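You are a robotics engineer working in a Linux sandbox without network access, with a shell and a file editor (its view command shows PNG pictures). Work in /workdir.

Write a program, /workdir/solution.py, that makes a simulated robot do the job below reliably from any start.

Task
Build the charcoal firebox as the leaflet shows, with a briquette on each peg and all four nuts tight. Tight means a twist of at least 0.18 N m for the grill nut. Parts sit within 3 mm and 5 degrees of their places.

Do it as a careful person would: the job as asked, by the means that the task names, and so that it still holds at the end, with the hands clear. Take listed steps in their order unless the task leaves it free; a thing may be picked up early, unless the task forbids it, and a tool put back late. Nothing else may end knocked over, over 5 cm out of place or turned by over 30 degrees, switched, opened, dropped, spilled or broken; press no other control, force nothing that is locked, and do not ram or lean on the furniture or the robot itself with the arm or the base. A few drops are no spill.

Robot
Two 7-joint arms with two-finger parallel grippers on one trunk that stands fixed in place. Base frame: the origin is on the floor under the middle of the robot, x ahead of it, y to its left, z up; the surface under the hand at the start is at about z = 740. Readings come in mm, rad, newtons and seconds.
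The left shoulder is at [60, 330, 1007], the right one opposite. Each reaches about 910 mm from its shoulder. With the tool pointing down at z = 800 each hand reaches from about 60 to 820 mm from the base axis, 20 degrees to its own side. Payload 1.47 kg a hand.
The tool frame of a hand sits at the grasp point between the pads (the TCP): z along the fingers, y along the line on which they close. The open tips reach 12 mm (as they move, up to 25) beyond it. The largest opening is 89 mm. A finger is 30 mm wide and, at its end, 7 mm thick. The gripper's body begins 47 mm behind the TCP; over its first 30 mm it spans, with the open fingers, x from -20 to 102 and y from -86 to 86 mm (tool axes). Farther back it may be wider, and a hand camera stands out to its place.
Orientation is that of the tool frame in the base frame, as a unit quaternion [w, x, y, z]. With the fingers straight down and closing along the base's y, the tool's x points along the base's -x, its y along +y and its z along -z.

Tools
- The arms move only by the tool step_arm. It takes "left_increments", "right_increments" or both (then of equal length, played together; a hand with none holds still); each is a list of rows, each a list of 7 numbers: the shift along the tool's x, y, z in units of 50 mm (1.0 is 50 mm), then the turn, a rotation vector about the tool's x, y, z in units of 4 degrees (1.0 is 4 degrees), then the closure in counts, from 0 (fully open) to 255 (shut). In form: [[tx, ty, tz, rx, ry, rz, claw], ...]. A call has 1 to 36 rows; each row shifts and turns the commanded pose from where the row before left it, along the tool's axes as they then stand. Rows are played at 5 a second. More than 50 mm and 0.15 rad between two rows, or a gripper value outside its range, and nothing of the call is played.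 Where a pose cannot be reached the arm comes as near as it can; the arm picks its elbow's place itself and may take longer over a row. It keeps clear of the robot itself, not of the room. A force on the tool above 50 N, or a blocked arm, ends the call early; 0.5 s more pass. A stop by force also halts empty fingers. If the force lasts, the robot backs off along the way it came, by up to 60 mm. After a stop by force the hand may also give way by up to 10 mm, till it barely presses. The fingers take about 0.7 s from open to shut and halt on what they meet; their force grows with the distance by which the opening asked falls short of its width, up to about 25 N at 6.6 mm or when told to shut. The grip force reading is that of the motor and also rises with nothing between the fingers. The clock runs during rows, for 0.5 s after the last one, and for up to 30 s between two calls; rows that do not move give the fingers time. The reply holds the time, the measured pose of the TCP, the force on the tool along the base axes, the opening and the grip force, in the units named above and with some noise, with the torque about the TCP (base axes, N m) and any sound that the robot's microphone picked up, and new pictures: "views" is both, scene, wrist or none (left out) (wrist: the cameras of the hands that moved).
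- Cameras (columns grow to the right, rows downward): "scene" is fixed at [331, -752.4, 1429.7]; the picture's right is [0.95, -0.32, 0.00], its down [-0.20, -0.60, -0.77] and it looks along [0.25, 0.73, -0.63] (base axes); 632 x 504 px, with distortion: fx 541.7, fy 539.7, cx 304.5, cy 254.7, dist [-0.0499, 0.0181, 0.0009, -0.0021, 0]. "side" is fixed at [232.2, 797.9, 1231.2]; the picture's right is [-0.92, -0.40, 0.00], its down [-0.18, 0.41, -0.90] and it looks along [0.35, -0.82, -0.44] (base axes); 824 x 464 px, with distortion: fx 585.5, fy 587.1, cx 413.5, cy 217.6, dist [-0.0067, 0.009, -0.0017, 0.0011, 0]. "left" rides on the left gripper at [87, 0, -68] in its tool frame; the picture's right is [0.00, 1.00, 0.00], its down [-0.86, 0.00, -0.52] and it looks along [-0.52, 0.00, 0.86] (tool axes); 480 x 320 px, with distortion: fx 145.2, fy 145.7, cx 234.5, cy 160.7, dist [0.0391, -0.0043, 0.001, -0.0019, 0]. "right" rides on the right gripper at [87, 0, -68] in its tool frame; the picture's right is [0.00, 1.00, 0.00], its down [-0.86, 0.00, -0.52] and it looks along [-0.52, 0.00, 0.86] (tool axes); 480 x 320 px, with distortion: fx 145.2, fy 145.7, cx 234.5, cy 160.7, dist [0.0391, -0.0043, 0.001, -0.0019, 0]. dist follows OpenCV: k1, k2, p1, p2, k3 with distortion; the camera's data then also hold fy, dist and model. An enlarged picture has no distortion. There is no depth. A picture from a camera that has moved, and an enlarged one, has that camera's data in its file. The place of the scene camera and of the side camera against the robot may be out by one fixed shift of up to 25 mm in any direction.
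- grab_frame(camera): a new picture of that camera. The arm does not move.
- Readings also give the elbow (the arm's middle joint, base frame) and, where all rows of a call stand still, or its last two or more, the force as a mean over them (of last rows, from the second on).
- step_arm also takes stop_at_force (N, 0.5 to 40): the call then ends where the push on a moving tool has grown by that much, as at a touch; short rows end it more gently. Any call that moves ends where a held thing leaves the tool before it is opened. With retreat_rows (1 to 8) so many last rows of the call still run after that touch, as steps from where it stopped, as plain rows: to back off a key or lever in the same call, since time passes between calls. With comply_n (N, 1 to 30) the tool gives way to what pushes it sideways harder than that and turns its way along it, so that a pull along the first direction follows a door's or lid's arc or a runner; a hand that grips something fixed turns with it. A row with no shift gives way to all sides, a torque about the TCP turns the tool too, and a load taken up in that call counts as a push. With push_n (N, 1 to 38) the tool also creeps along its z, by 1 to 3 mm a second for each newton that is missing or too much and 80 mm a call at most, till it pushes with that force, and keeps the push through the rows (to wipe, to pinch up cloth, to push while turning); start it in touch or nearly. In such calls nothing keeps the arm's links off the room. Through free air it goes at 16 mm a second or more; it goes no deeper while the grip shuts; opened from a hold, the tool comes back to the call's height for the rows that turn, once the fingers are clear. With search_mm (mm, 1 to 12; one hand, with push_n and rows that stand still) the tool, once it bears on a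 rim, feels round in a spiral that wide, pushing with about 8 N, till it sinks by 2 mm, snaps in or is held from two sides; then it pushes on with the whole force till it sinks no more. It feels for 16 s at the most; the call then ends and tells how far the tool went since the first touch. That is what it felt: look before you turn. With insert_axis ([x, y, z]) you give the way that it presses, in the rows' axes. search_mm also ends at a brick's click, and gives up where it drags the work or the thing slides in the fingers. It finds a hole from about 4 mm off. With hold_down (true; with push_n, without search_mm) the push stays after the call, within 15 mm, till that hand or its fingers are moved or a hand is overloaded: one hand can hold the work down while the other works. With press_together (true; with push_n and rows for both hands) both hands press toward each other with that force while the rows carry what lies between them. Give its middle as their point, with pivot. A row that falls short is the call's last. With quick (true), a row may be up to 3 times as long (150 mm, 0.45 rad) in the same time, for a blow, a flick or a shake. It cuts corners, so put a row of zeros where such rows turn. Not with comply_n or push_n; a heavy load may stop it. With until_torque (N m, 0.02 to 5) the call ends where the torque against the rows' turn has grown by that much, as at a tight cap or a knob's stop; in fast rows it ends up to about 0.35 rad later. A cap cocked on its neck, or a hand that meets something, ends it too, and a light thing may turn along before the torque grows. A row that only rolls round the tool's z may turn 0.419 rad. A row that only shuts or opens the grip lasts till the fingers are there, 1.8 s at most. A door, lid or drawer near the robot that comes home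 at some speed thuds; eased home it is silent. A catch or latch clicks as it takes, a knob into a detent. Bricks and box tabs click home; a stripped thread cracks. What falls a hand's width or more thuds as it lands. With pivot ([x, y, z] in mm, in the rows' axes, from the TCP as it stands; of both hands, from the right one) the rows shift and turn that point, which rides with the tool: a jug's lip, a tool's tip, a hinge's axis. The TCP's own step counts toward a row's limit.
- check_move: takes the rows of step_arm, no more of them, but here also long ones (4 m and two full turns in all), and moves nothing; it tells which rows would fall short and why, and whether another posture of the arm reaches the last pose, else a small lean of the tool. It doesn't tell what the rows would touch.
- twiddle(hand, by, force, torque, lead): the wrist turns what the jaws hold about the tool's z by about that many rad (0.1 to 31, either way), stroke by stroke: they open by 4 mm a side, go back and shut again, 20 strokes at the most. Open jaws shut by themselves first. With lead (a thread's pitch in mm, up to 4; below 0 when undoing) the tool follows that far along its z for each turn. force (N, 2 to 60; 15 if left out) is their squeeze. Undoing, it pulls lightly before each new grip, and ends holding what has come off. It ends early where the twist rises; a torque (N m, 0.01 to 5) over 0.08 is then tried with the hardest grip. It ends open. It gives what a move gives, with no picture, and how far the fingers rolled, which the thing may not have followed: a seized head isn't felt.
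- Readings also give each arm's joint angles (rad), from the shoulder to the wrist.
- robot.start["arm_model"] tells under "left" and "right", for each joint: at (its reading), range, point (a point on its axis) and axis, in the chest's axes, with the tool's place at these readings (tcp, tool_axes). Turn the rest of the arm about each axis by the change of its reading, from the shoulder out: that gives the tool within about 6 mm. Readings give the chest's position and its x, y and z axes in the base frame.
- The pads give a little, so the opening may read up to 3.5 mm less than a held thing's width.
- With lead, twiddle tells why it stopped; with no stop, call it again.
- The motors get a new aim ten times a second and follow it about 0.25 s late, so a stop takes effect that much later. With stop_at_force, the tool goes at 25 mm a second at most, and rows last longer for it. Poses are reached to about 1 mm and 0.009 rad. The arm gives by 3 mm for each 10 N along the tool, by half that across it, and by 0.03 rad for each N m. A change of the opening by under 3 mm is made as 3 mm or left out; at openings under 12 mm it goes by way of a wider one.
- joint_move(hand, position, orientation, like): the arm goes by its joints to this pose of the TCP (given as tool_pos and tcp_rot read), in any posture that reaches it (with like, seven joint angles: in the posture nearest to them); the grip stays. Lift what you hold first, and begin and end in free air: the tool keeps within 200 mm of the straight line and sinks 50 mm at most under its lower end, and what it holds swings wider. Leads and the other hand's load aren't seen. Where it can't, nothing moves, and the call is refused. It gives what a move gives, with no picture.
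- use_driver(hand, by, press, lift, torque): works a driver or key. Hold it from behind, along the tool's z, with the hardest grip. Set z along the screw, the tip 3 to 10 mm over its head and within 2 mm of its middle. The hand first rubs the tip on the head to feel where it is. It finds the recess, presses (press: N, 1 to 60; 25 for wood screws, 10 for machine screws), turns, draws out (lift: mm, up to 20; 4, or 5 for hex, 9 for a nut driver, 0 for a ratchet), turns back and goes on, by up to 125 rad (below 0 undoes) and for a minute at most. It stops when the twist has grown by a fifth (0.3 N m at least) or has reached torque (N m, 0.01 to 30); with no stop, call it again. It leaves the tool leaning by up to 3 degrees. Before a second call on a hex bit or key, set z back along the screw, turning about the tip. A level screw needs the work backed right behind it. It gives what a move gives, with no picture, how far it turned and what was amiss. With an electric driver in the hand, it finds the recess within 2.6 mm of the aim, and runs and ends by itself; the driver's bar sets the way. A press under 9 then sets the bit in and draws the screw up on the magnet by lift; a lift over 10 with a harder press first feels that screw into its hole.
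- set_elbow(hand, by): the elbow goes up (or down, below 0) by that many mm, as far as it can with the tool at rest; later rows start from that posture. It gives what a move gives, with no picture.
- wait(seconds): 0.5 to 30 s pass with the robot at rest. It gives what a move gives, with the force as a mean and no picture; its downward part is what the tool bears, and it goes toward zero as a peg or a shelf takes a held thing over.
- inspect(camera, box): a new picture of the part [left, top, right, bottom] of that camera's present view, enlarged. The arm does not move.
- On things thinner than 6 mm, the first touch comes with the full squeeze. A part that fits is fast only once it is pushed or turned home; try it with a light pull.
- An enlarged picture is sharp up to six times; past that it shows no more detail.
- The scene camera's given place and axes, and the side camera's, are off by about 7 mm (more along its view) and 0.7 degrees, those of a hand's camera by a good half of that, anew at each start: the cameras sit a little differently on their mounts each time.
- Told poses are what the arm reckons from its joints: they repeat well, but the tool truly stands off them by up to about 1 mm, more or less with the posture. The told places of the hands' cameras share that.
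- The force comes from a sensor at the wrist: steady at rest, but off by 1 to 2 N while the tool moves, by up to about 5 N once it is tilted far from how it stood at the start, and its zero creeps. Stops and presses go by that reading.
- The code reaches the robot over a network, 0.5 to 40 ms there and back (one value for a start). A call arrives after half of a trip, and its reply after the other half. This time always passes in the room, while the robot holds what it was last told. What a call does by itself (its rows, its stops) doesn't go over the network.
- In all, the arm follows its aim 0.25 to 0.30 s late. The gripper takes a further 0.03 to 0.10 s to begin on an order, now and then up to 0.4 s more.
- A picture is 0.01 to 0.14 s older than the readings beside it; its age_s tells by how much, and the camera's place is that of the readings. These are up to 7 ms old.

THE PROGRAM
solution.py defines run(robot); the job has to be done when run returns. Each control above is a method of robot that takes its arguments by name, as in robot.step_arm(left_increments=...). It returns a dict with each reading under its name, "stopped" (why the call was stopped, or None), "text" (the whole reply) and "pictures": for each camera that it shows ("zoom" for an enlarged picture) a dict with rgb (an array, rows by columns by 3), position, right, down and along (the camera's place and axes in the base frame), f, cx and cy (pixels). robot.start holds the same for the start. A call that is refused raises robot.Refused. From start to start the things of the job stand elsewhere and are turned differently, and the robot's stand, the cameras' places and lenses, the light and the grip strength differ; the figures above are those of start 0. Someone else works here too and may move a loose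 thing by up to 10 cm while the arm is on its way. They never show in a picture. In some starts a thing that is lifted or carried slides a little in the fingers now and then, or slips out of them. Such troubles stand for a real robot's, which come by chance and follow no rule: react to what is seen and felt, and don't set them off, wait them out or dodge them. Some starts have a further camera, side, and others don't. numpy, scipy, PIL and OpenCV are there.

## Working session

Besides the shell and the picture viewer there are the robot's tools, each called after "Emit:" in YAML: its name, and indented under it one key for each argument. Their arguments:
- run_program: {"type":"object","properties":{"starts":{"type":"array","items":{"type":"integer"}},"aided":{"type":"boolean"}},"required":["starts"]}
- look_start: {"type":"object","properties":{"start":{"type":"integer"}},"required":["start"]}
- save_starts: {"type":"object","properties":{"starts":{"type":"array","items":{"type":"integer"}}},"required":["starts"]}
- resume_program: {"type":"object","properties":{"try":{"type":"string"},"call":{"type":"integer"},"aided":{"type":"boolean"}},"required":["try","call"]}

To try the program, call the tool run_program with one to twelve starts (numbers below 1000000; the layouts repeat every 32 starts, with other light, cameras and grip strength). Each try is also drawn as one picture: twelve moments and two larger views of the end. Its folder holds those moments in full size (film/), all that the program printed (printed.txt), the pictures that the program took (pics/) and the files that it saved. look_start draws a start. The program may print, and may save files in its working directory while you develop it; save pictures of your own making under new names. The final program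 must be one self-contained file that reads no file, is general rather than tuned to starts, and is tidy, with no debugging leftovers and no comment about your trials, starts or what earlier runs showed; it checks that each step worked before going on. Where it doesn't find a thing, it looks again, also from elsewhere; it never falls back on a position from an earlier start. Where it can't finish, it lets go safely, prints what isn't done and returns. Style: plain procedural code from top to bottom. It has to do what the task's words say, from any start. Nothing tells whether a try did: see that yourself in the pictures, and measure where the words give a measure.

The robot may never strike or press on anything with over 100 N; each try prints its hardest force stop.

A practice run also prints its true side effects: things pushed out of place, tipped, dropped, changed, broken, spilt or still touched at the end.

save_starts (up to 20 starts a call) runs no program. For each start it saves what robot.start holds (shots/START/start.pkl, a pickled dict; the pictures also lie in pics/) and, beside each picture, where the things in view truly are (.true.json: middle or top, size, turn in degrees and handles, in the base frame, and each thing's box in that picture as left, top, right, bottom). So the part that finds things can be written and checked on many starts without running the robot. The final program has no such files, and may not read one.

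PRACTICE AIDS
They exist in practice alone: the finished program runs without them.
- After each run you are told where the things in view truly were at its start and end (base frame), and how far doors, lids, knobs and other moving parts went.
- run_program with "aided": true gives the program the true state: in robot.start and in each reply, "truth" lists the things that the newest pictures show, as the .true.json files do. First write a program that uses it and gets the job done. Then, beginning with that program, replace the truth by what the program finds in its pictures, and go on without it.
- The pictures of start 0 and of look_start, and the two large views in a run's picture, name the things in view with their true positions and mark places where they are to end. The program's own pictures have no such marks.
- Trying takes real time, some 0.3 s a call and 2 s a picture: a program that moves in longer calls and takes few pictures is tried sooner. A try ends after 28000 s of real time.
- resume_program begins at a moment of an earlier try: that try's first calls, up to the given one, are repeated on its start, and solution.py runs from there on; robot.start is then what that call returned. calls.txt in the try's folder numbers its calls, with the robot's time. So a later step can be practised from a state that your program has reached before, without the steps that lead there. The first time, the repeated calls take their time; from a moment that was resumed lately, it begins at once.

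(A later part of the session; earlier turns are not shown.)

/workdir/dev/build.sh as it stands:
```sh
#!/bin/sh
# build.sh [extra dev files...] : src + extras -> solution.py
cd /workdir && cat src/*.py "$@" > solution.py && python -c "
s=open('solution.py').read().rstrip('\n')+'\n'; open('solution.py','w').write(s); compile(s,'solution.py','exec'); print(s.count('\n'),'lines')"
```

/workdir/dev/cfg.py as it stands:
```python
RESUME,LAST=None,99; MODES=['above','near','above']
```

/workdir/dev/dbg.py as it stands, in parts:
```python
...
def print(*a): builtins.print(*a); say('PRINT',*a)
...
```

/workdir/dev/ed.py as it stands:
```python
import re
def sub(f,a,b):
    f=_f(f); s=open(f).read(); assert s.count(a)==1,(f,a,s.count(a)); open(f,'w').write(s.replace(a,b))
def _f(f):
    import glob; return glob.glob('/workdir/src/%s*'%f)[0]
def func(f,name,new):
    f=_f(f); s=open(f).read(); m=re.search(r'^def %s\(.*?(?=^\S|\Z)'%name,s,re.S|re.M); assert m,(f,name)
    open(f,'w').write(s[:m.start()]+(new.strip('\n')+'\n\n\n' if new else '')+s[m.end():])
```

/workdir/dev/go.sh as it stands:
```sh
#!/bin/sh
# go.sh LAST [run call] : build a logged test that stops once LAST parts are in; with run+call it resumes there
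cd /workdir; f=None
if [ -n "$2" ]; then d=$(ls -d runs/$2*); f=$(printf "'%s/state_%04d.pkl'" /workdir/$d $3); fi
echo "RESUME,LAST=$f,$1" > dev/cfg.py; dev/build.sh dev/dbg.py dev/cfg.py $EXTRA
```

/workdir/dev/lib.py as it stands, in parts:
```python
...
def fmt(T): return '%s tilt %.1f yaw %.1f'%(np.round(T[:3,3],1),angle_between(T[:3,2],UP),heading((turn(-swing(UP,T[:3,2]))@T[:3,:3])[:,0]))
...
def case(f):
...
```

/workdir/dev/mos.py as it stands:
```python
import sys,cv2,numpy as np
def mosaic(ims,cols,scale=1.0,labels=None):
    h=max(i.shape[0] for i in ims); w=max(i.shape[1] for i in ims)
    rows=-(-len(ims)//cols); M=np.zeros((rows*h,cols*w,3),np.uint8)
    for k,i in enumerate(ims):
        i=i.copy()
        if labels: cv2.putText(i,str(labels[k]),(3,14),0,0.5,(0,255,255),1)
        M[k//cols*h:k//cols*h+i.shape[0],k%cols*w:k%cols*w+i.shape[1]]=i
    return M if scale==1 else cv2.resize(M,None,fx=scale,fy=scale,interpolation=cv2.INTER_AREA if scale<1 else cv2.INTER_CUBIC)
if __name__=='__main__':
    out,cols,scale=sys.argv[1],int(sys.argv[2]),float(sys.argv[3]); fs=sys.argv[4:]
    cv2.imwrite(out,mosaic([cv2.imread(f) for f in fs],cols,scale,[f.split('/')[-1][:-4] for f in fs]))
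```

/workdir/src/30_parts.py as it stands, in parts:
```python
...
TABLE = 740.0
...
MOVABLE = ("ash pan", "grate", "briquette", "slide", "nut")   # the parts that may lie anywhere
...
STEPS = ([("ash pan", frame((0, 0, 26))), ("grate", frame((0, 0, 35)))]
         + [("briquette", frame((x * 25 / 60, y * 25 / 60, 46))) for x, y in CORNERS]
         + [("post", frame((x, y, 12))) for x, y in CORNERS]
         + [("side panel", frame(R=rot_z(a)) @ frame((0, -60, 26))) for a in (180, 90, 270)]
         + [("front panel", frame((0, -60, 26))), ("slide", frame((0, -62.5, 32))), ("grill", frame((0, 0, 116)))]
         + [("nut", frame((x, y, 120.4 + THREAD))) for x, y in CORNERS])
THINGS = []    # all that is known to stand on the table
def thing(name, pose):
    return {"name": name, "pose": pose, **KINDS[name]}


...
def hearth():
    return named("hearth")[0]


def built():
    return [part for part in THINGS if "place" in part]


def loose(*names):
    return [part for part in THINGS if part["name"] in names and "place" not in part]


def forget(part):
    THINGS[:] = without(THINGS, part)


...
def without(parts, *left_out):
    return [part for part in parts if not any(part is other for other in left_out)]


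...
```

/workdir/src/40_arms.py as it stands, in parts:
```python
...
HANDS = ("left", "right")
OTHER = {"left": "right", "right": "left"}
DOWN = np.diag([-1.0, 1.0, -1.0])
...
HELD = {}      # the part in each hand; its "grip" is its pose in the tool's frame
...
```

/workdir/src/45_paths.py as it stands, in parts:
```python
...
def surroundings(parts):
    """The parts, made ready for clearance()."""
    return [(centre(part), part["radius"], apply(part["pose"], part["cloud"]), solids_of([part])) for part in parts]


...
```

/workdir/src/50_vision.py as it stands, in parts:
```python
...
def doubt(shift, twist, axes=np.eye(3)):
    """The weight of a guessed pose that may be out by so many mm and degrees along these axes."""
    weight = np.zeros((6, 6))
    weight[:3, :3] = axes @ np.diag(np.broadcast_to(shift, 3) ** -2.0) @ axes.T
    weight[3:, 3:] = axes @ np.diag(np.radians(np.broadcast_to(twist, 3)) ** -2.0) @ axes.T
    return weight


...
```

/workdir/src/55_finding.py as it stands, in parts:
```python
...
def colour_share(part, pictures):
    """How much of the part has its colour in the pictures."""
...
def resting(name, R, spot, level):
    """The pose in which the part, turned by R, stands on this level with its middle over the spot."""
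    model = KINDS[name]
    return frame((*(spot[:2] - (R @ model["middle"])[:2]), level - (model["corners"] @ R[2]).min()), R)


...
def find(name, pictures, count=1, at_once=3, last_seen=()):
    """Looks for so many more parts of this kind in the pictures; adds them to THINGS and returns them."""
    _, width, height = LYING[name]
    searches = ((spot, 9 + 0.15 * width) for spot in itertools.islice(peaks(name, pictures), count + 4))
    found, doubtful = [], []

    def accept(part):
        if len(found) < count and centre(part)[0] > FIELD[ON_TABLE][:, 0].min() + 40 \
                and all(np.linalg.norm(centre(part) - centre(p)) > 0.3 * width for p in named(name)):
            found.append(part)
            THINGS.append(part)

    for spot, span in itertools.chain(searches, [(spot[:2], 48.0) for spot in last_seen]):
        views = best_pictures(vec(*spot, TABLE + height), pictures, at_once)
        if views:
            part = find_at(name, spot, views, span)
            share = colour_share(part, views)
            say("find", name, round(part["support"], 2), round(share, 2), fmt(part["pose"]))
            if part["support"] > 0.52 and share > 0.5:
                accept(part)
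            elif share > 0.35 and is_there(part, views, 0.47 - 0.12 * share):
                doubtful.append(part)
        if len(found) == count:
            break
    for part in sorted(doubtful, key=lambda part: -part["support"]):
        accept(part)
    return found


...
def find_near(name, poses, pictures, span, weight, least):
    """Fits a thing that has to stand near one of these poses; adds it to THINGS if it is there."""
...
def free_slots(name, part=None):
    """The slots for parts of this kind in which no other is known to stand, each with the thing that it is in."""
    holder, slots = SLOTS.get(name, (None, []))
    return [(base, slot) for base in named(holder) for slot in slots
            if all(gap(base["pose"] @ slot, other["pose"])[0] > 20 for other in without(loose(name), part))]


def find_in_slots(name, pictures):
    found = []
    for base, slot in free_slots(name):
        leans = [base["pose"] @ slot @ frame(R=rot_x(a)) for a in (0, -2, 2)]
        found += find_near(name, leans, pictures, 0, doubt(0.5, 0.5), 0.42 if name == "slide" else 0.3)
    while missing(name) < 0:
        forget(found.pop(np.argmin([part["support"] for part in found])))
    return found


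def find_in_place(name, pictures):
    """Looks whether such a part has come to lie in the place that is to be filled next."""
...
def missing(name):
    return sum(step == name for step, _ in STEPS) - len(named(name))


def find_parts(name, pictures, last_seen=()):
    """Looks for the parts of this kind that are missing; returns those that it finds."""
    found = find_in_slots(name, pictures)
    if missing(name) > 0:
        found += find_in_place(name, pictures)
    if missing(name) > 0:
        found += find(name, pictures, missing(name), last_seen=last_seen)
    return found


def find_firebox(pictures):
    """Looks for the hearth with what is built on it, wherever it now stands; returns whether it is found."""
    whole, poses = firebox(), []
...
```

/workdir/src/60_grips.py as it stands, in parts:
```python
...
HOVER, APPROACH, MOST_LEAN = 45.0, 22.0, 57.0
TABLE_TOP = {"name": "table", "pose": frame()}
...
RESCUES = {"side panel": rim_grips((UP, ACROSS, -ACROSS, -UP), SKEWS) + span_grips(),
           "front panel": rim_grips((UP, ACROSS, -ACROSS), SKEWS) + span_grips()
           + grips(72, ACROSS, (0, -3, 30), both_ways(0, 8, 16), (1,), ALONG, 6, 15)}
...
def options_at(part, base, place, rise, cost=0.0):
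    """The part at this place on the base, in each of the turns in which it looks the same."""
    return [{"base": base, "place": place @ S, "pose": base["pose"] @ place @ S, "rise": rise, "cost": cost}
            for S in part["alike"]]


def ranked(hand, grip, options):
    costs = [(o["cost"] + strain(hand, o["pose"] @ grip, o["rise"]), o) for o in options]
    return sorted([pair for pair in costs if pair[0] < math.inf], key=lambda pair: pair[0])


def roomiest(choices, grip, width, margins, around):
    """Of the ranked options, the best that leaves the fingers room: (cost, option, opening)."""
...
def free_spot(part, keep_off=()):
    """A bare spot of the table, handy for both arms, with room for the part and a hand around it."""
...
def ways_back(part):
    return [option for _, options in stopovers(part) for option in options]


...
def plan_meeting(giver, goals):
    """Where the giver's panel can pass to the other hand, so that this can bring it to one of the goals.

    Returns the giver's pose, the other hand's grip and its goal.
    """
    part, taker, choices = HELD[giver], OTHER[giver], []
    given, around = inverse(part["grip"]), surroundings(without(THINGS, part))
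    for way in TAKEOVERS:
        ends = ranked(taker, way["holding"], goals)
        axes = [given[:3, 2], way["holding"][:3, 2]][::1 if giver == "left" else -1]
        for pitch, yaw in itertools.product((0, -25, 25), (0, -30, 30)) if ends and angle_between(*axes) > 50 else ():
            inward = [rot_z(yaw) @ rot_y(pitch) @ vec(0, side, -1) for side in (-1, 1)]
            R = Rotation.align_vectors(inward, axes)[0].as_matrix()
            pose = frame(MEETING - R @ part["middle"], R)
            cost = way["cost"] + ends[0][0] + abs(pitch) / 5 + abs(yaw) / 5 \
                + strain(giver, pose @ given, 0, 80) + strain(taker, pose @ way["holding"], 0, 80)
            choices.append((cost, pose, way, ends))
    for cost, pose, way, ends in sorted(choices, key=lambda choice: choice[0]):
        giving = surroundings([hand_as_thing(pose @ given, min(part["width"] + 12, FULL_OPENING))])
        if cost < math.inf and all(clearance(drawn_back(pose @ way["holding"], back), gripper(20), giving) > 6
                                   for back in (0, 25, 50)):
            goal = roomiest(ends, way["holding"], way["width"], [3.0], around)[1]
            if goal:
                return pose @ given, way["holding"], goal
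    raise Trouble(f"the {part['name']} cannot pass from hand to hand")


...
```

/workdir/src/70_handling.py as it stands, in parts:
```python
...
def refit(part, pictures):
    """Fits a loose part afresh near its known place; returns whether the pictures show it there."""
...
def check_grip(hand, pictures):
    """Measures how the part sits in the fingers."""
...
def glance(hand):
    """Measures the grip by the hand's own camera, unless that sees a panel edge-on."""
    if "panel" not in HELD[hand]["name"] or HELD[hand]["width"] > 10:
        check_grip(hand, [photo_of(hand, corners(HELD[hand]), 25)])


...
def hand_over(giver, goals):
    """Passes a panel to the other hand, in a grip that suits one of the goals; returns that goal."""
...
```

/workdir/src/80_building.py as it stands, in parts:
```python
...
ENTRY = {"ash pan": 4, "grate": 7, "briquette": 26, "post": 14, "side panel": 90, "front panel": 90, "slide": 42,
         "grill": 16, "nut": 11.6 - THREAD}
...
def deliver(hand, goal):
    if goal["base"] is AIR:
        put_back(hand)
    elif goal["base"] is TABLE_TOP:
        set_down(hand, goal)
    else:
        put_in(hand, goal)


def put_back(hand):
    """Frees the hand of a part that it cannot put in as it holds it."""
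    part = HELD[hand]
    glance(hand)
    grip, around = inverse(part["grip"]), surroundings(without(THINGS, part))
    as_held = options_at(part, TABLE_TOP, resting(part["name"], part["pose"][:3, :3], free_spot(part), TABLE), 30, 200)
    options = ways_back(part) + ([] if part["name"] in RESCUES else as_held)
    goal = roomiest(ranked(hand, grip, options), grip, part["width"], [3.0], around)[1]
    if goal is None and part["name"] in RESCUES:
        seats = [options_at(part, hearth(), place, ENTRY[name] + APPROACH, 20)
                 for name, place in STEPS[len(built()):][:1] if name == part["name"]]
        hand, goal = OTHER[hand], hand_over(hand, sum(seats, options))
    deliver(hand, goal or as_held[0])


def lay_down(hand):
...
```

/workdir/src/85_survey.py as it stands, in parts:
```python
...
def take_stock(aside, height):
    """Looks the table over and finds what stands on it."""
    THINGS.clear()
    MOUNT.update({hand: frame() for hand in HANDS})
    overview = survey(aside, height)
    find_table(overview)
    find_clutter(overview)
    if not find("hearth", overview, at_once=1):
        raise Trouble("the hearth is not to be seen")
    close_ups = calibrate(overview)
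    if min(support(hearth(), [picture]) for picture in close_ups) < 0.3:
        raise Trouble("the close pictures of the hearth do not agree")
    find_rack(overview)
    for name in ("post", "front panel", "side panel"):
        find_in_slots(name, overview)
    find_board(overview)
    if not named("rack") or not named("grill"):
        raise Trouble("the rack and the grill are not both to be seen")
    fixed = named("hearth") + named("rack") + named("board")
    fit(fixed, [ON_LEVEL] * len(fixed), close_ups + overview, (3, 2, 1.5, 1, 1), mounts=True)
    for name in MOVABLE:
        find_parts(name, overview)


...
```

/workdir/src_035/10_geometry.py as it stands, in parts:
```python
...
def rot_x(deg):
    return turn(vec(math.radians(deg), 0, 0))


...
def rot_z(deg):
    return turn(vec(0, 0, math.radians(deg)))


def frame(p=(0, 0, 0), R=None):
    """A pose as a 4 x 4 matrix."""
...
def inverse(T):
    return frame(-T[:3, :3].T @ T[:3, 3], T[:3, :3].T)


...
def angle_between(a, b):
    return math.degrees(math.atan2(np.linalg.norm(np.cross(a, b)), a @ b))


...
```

```bash
cd /workdir && python - <<'E'
import sys; sys.path.insert(0,'dev')
from ed import *
sub('55','''            share = colour_share(part, views)
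''','''            in_shade = name == "side panel" and part["pose"][2, 2] > 0.85
            share = max(colour_share(part, views), 0.4 * in_shade)
''')
func('55','find_in_slots','''
def find_in_slots(name, pictures, least):
    found = []
    for base, slot in free_slots(name):
        leans = [base["pose"] @ slot @ frame(R=rot_x(a)) for a in (0, -2, 2)]
        found += find_near(name, leans, pictures, 0, doubt(0.5, 0.5), least)
    while missing(name) < 0:
        forget(found.pop(np.argmin([part["support"] for part in found])))
    return found
''')
func('55','find_parts','''
def find_parts(name, pictures, last_seen=()):
    """Looks for the parts of this kind that are missing; returns those that it finds."""
    found = find_in_slots(name, pictures, 0.44)
    if missing(name) > 0:
        found += find_in_place(name, pictures)
    if missing(name) > 0:
        found += find(name, pictures, missing(name), last_seen=last_seen)
    if missing(name) > 0 and name not in MOVABLE:
        found += find_in_slots(name, pictures, 0.3)
    return found
''')
sub('85','find_in_slots(name, overview)','find_in_slots(name, overview, 0.3)')
E
grep -h " near " runs/035*/log.txt runs/041*/log.txt | awk '{k=$4" "$5; if($5+0>0){k=$4; v=$5} else v=$6; b=int(v*20)/20; c[k" "b]++} END{for(i in c) print i, c[i]}' | sort | tr '\n' ';'
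cat > dev/e13.py <<'E'
from lib import *
import re
pics,name,spots=case('041_start101/case_0175_around.pkl')
print([fmt(p['pose']) for p in find_parts(name,pics,spots)])
for f in ('041_start96/case_009*check_grip.pkl','041_start98/case_026*check_grip.pkl','041_start98/case_029*check_grip.pkl'):
    case(f); h=list(HELD)[0]; part=HELD[h]
    hearth()['pose']=frame((525,30,740),rot_z(-90))
    for n,pl in STEPS[6:10]: THINGS.append(dict(thing(n,hearth()['pose']@pl),place=pl,sits=pl))
    seats=options_at(part,hearth(),STEPS[13][1],112,20)
    print(np.round(inverse(part['grip'])[:3,2:].T,2))
    for goals in (ways_back(part),seats):
        try: m,hold,goal=plan_meeting(h,goals); print('ok',fmt(m@frame(R=DOWN)),hold[:3,2:].T)
        except Trouble as t: print(t)
E
cd dev && python e13.py 2>&1 | grep -v refine | tail -20
```

```text
FAILED near 0 2;RESCUED near 0 4;board 0.5 2;board 0.55 7;board 0.6 5;front panel 0.05 2;front panel 0.1 7;front panel 0.15 1;front panel 0.2 5;front panel 0.3 2;front panel 0.35 1;front panel 0.4 1;front panel 0.45 1;front panel 0.5 8;front panel 0.55 3;front panel 0.6 1;near front 0 5;near side 0 1;post 0.2 1;post 0.25 3;post 0.3 2;post 0.35 2;post 0.45 1;post 0.5 6;post 0.55 21;post 0.6 16;post 0.65 10;rack 0.5 3;rack 0.55 7;rack 0.6 4;side panel 0 1;side panel 0.1 1;side panel 0.15 12;side panel 0.25 4;side panel 0.3 2;side panel 0.35 4;side panel 0.4 1;side panel 0.45 1;side panel 0.5 7;side panel 0.55 9;side panel 0.6 4;side panel 0.65 11;side panel 0.7 7;slide 0.0 0 4;slide 0.05 16;slide 0.1 11;slide 0.15 13;slide 0.2 41;slide 0.25 46;slide 0.3 11;near side panel 0.12 [668.  346.6 748.2] tilt 2.3 yaw -91.3
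find side panel 0.47 0.4 [641.3 367.6 752.9] tilt 16.3 yaw -91.2
there side panel 0.47 0.42
['[641.3 367.6 752.9] tilt 16.3 yaw -91.2']
Traceback (most recent call last):
  File "/workdir/dev/e13.py", line 6, in <module>
    case(f); h=list(HELD)[0]; part=HELD[h]
    ~~~~^^^
  File "/workdir/dev/lib.py", line 50, in case
    D=_U(open(glob.glob(f if f[0] in './' else '/workdir/runs/'+f)[0],'rb')).load(); ON_TABLE[:]=D.get('ON_TABLE',True); THINGS[:]=D['THINGS']; HELD.clear(); HELD.update(D['HELD']); MOUNT.update(D['MOUNT']); READING.clear(); READING.update(D['READING']); WOOD.update(D['WOOD']); CLAW.update(D['CLAW']); LINK['lenses']=D['lenses']
              ~~~~~~~~~~~~~~~~~~~~~~~~~~~~~~~~~~~~~~~~~~~~~~~~~~~~^^^
IndexError: list index out of range
```

```bash
cd /workdir/dev && cat > e13.py <<'E'
from lib import *
case('041_start96/case_0080*refit.pkl')
hearth()['pose']=frame((525,30,740),rot_z(-90))
for p in loose(*MOVABLE): forget(p)
for n,pl in STEPS[6:10]: THINGS.append(dict(thing(n,hearth()['pose']@pl),place=pl,sits=pl))
part=thing('front panel',frame((400,0,980))); THINGS.append(part)
seen=set()
for way in RESCUES['front panel']:
    k=tuple(np.round(way['holding'][:3,2:].ravel(),1))
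    if k in seen or way['holding'][1,1]<-0.5: continue
    seen.add(k); out=[]
    for h in HANDS:
        HELD.clear(); part.update(grip=inverse(way['holding']),width=way['width']); HELD[h]=part
        around=surroundings(without(THINGS,part))
        seats=options_at(part,hearth(),STEPS[13][1],112,20)
        direct=roomiest(ranked(h,way['holding'],ways_back(part)),way['holding'],way['width'],[3.0],around)[1]
        r='direct' if direct else ''
        for goals in (ways_back(part),seats):
            try: plan_meeting(h,goals); r+=' ok'
            except Trouble as t: r+=' --'
        out.append(r)
    print(np.round(way['holding'][:3,2],1),np.round(way['holding'][:3,3]),way['width'],out)
E
python e13.py 2>&1 | sed 's/  */ /g' | head -64
```

```text
/workdir/src/60_grips.py:219: UserWarning: Optimal rotation is not uniquely or poorly defined for the given sets of vectors.
 R = Rotation.align_vectors(inward, axes)[0].as_matrix()
[ 0. 0. -1.] [ 0. 0. 102.] 2 ['direct -- --', ' -- --']
[ 0.4 0. -0.9] [ -6. 0. 101.] 2 ['direct ok --', ' ok --']
[-0.4 0. -0.9] [ 6. 0. 101.] 2 ['direct -- --', ' -- --']
[ 0.8 0. -0.6] [-11. 0. 97.] 2 ['direct ok --', ' ok --']
[-0.8 0. -0.6] [11. 0. 97.] 2 ['direct -- --', ' ok --']
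[ 0. 0. -1.] [-30. 0. 102.] 2 ['direct -- --', ' -- --']
[ 0.4 0. -0.9] [-37. 0. 101.] 2 ['direct ok --', ' ok --']
[-0.4 0. -0.9] [-24. 0. 101.] 2 ['direct -- --', ' -- --']
[ 0.8 0. -0.6] [-42. 0. 97.] 2 ['direct ok ok', ' ok ok']
[-0.8 0. -0.6] [-19. 0. 97.] 2 ['direct -- --', ' ok --']
[ 0. 0. -1.] [ 30. 0. 102.] 2 ['direct -- --', ' -- --']
[ 0.4 0. -0.9] [ 24. 0. 101.] 2 ['direct -- --', ' -- --']
[-0.4 0. -0.9] [ 37. 0. 101.] 2 ['direct -- --', ' ok --']
[ 0.8 0. -0.6] [19. 0. 97.] 2 ['direct ok --', ' ok --']
[-0.8 0. -0.6] [42. 0. 97.] 2 [' -- --', ' ok --']
[-1. 0. 0.] [70. 0. 44.] 2 [' -- ok', ' ok ok']
[-0.9 0. -0.4] [69. 0. 50.] 2 [' -- ok', ' ok ok']
[-0.9 0. 0.4] [69. 0. 38.] 2 [' -- ok', ' ok ok']
[-0.6 0. -0.8] [65. 0. 55.] 2 [' -- ok', ' ok ok']
[-0.6 0. 0.8] [65. 0. 33.] 2 [' -- ok', ' ok ok']
[-1. 0. 0.] [70. 0. 63.] 2 [' -- ok', ' ok ok']
[-0.9 0. -0.4] [69. 0. 69.] 2 [' -- ok', ' ok ok']
[-0.9 0. 0.4] [69. 0. 57.] 2 [' -- ok', ' ok ok']
[-0.6 0. -0.8] [65. 0. 74.] 2 [' -- ok', ' ok ok']
[-0.6 0. 0.8] [65. 0. 52.] 2 [' -- ok', ' ok ok']
[-1. 0. 0.] [70. 0. 25.] 2 [' -- ok', ' ok ok']
[-0.9 0. -0.4] [69. 0. 31.] 2 [' -- ok', ' ok ok']
[-0.9 0. 0.4] [69. 0. 19.] 2 [' -- ok', ' ok ok']
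[-0.6 0. -0.8] [65. 0. 36.] 2 [' -- ok', ' ok ok']
[-0.6 0. 0.8] [65. 0. 14.] 2 [' -- ok', ' ok ok']
[1. 0. 0.] [-70. 0. 44.] 2 [' ok ok', ' ok ok']
[0.9 0. 0.4] [-69. 0. 38.] 2 [' ok ok', ' ok ok']
[ 0.9 0. -0.4] [-69. 0. 50.] 2 [' ok ok', ' ok ok']
[0.6 0. 0.8] [-65. 0. 33.] 2 [' -- ok', ' ok ok']
[ 0.6 0. -0.8] [-65. 0. 55.] 2 [' ok ok', ' ok ok']
[1. 0. 0.] [-70. 0. 25.] 2 [' ok ok', ' ok ok']
[0.9 0. 0.4] [-69. 0. 19.] 2 [' ok ok', ' ok ok']
[ 0.9 0. -0.4] [-69. 0. 31.] 2 [' ok ok', ' ok ok']
[0.6 0. 0.8] [-65. 0. 14.] 2 [' -- ok', ' ok ok']
[ 0.6 0. -0.8] [-65. 0. 36.] 2 [' ok ok', ' ok ok']
[1. 0. 0.] [-70. 0. 63.] 2 [' ok ok', ' ok ok']
[0.9 0. 0.4] [-69. 0. 57.] 2 [' ok ok', ' ok ok']
[ 0.9 0. -0.4] [-69. 0. 69.] 2 [' ok ok', ' ok ok']
[0.6 0. 0.8] [-65. 0. 52.] 2 [' -- ok', ' ok ok']
[ 0.6 0. -0.8] [-65. 0. 74.] 2 [' ok ok', ' ok ok']
[ 0. -1. 0.] [ 0. 8. 44.] 88 [' ok --', ' ok --']
[ 0.1 -1. 0. ] [-1. 8. 44.] 88 [' ok --', ' ok --']
[-0.1 -1. 0. ] [ 1. 8. 44.] 88 [' ok --', ' ok --']
[-0.3 -1. 0. ] [ 2. 8. 44.] 88 [' ok --', ' ok --']
[ 0.3 -1. 0. ] [-2. 8. 44.] 88 [' ok --', ' ok --']
[ 0. -1. 0.] [10. 8. 44.] 88 [' ok ok', ' ok ok']
[ 0.1 -1. 0. ] [ 9. 8. 44.] 88 [' ok --', ' ok --']
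[-0.1 -1. 0. ] [11. 8. 44.] 88 [' ok ok', ' ok ok']
[-0.3 -1. 0. ] [12. 8. 44.] 88 [' ok ok', ' ok ok']
[ 0.3 -1. 0. ] [ 8. 8. 44.] 88 [' ok --', ' ok --']
[ 0. -1. 0.] [-10. 8. 44.] 88 [' ok ok', ' ok ok']
[ 0.1 -1. 0. ] [-11. 8. 44.] 88 [' ok ok', ' ok ok']
[-0.1 -1. 0. ] [-9. 8. 44.] 88 [' ok --', ' ok --']
[-0.3 -1. 0. ] [-8. 8. 44.] 88 [' ok --', ' ok --']
[ 0.3 -1. 0. ] [-12. 8. 44.] 88 [' ok ok', ' ok ok']
[ 0. -1. 0.] [20. 8. 44.] 88 [' ok ok', ' ok ok']
[ 0.1 -1. 0. ] [19. 8. 44.] 88 [' ok ok', ' ok ok']
```

```bash
cd /workdir && python - <<'E'
import sys; sys.path.insert(0,'dev')
from ed import *
sub('60','''        for pitch, yaw in itertools.product((0, -25, 25), (0, -30, 30)) if ends and angle_between(*axes) > 50 else ():
''','''        if not ends or not 50 < angle_between(*axes) < 160:
            continue
        for pitch, yaw in itertools.product((0, -25, 25), (0, -30, 30)):
''')
func('80','put_back','''
def put_back(hand):
    """Frees the hand of a part that it cannot put in as it holds it."""
    part = HELD[hand]
    glance(hand)
    grip, around = inverse(part["grip"]), surroundings(without(THINGS, part))
    as_held = options_at(part, TABLE_TOP, resting(part["name"], part["pose"][:3, :3], free_spot(part), TABLE), 30, 200)
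    seats = [option for name, place in STEPS[len(built()):][:1] if name == part["name"]
             for option in options_at(part, hearth(), place, ENTRY[name] + APPROACH, 60)]
    options = ways_back(part) + (seats if part["name"] in RESCUES else as_held)
    goal = roomiest(ranked(hand, grip, options), grip, part["width"], [3.0], around)[1]
    if goal is None and part["name"] in RESCUES:
        hand, goal = OTHER[hand], hand_over(hand, options)
    deliver(hand, goal or as_held[0])
''')
E
dev/go.sh 99; cd dev; (python s3.py 2>&1 | tail -15 | cut -c1-200)
```

```text
2405 lines
Traceback (most recent call last):
  File "/workdir/dev/s3.py", line 26, in <module>
    T=detect(D); out=[]
  File "/workdir/dev/s3.py", line 14, in detect
    for n in ('post','front panel','side panel'): find_in_slots(n,S)
                                                  ~~~~~~~~~~~~~^^^^^
TypeError: find_in_slots() missing 1 required positional argument: 'least'
```

```bash
cd /workdir/dev && sed -i 's/find_in_slots(n,S)/find_in_slots(n,S,0.3)/' s3.py && cat s3.py | head -40 && (timeout 560 python s3.py 2>&1 | grep -v "^find\|^near\|^there\|^refine" | tail -15 | cut -c1-200)
```

```text
from lib import *
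import lib,re
LOG=[]
def say(*a): LOG.append(' '.join(str(x) for x in a))
lib.say=say
def detect(D):
    S=D['survey']; ON_TABLE[:]=True; LOG.clear()
    for p in S+D['cal']: p['shift']=np.zeros(3)
    t=time.time(); find_table(S); find_clutter(S); h=find('hearth',S,1,1)[0]; T=[time.time()-t]
    h['pose']=facing_robot(h)
    fit([h],[ON_LEVEL],D['cal'],(16,12,8,6,4,2.5,1.5,1),mounts=True)
    fit([h],[ON_LEVEL],D['cal']+S,(3,2,1.5,1,1),mounts=True)
    t=time.time(); find_rack(S)
    for n in ('post','front panel','side panel'): find_in_slots(n,S,0.3)
    find_board(S); big=named('hearth')+named('rack')+named('board')
    fit(big,[ON_LEVEL]*len(big),D['cal']+S,(3,2,1.5,1,1),mounts=True); T.append(time.time()-t)
    for n in MOVABLE:
        t=time.time(); find_parts(n,S); T.append(time.time()-t)
    return T
if __name__=='__main__':
  ims=[]
  sel=sys.argv[1:]
  for f in surveys():
    D=load(f)
    if sel and D['start'] not in sel: continue
    T=detect(D); out=[]
    for t in D['truth']:
        c=[p for p in named(t['name'])]
        if not c: out.append('MISSING '+t['name']); continue
        p=min(c,key=lambda p:np.linalg.norm(centre(p)-t['centre'])); e=np.linalg.norm(centre(p)-t['centre']); ti=angle_between(p['pose'][:3,2],UP)
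        if t['name']=='briquette': ti=min(ti,180-ti)
        if e>3 or abs(ti-t['tilt'])>4: out.append('%s err %.1f tilt %.0f/%d'%(t['name'],e,ti,t['tilt']))
    print(D['start'],np.round(T,1),out,'nuts',[(int(centre(p)[2]),int(angle_between(p['pose'][:3,2],UP))) for p in named('nut')])
    sh=free_pull(); L=list(LOG); b=best_hook(sh) if sh is not None else None
    print('    hearth',fmt(hearth()['pose']),'pull',sh,b and (b[0],fmt(b[1]@frame(R=DOWN))),[round(corners(l)[:,0].min()) for l in named('leaflet')])
    print('    ',[l.split()[2] for l in L if l.startswith('near slide')],'panel/post',min(float(re.search(r' (0\.\d+) ',l)[1]) for l in L if l.startswith(('near post','near side','near front'))))
    if sel: ims+=[overlay(p,THINGS) for p in D['survey']]; print('\n'.join(L))
  if ims: show(ims,4)
78 [0.6 4.6 0.7 0.5 1.1 0.1 2.1] [] nuts [(747, 0), (747, 0), (747, 0), (746, 0)]
    hearth [662.4 -34.6 740.3] tilt 0.1 yaw -100.0 pull [-137.43    0.      0.  ] ('right', '[-0.  96.6 33.1] tilt 16.0 yaw -90.0') [854]
     ['0.65', '0.58'] panel/post 0.53
80 [1.8 4.9 0.8 0.8 1.4 1.2 2.2] [] nuts [(747, 0), (746, 0), (754, 0), (746, 0)]
    hearth [663.5 -59.6 740.1] tilt 0.1 yaw -92.3 pull [-138.52    0.      0.  ] ('right', '[-0.  96.6 33.1] tilt 16.0 yaw -90.0') [818]
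     ['0.29', '0.28'] panel/post 0.53
85 [0.6 4.7 0.9 3.4 1.7 1.9 1.7] [] nuts [(747, 0), (747, 2), (747, 0), (747, 1)]
    hearth [673.2 108.8 740.3] tilt 0.1 yaw -106.5 pull [-148.2    0.     0. ] ('left', '[-0.  96.6 33.1] tilt 16.0 yaw -90.0') [866]
     ['0.24', '0.29'] panel/post 0.47
86 [1.9 5.  0.8 1.  1.9 0.8 2.1] [] nuts [(746, 0), (747, 15), (755, 1)]
    hearth [710.  118.7 740.4] tilt 0.0 yaw -87.5 pull [-184.99    0.      0.  ] ('left', '[-0.  95.5 35.1] tilt 24.0 yaw -90.0') [862]
     ['0.29', '0.32'] panel/post 0.5
91 [0.6 5.  0.7 0.7 1.1 1.7 2.1] ['ash pan err 3.3 tilt 0/0'] nuts [(746, 0), (748, 15), (747, 0), (755, 2)]
    hearth [532.2 -46.  740.3] tilt 0.1 yaw -93.9 pull None None [810]
     ['0.32', '0.29'] panel/post 0.56
```

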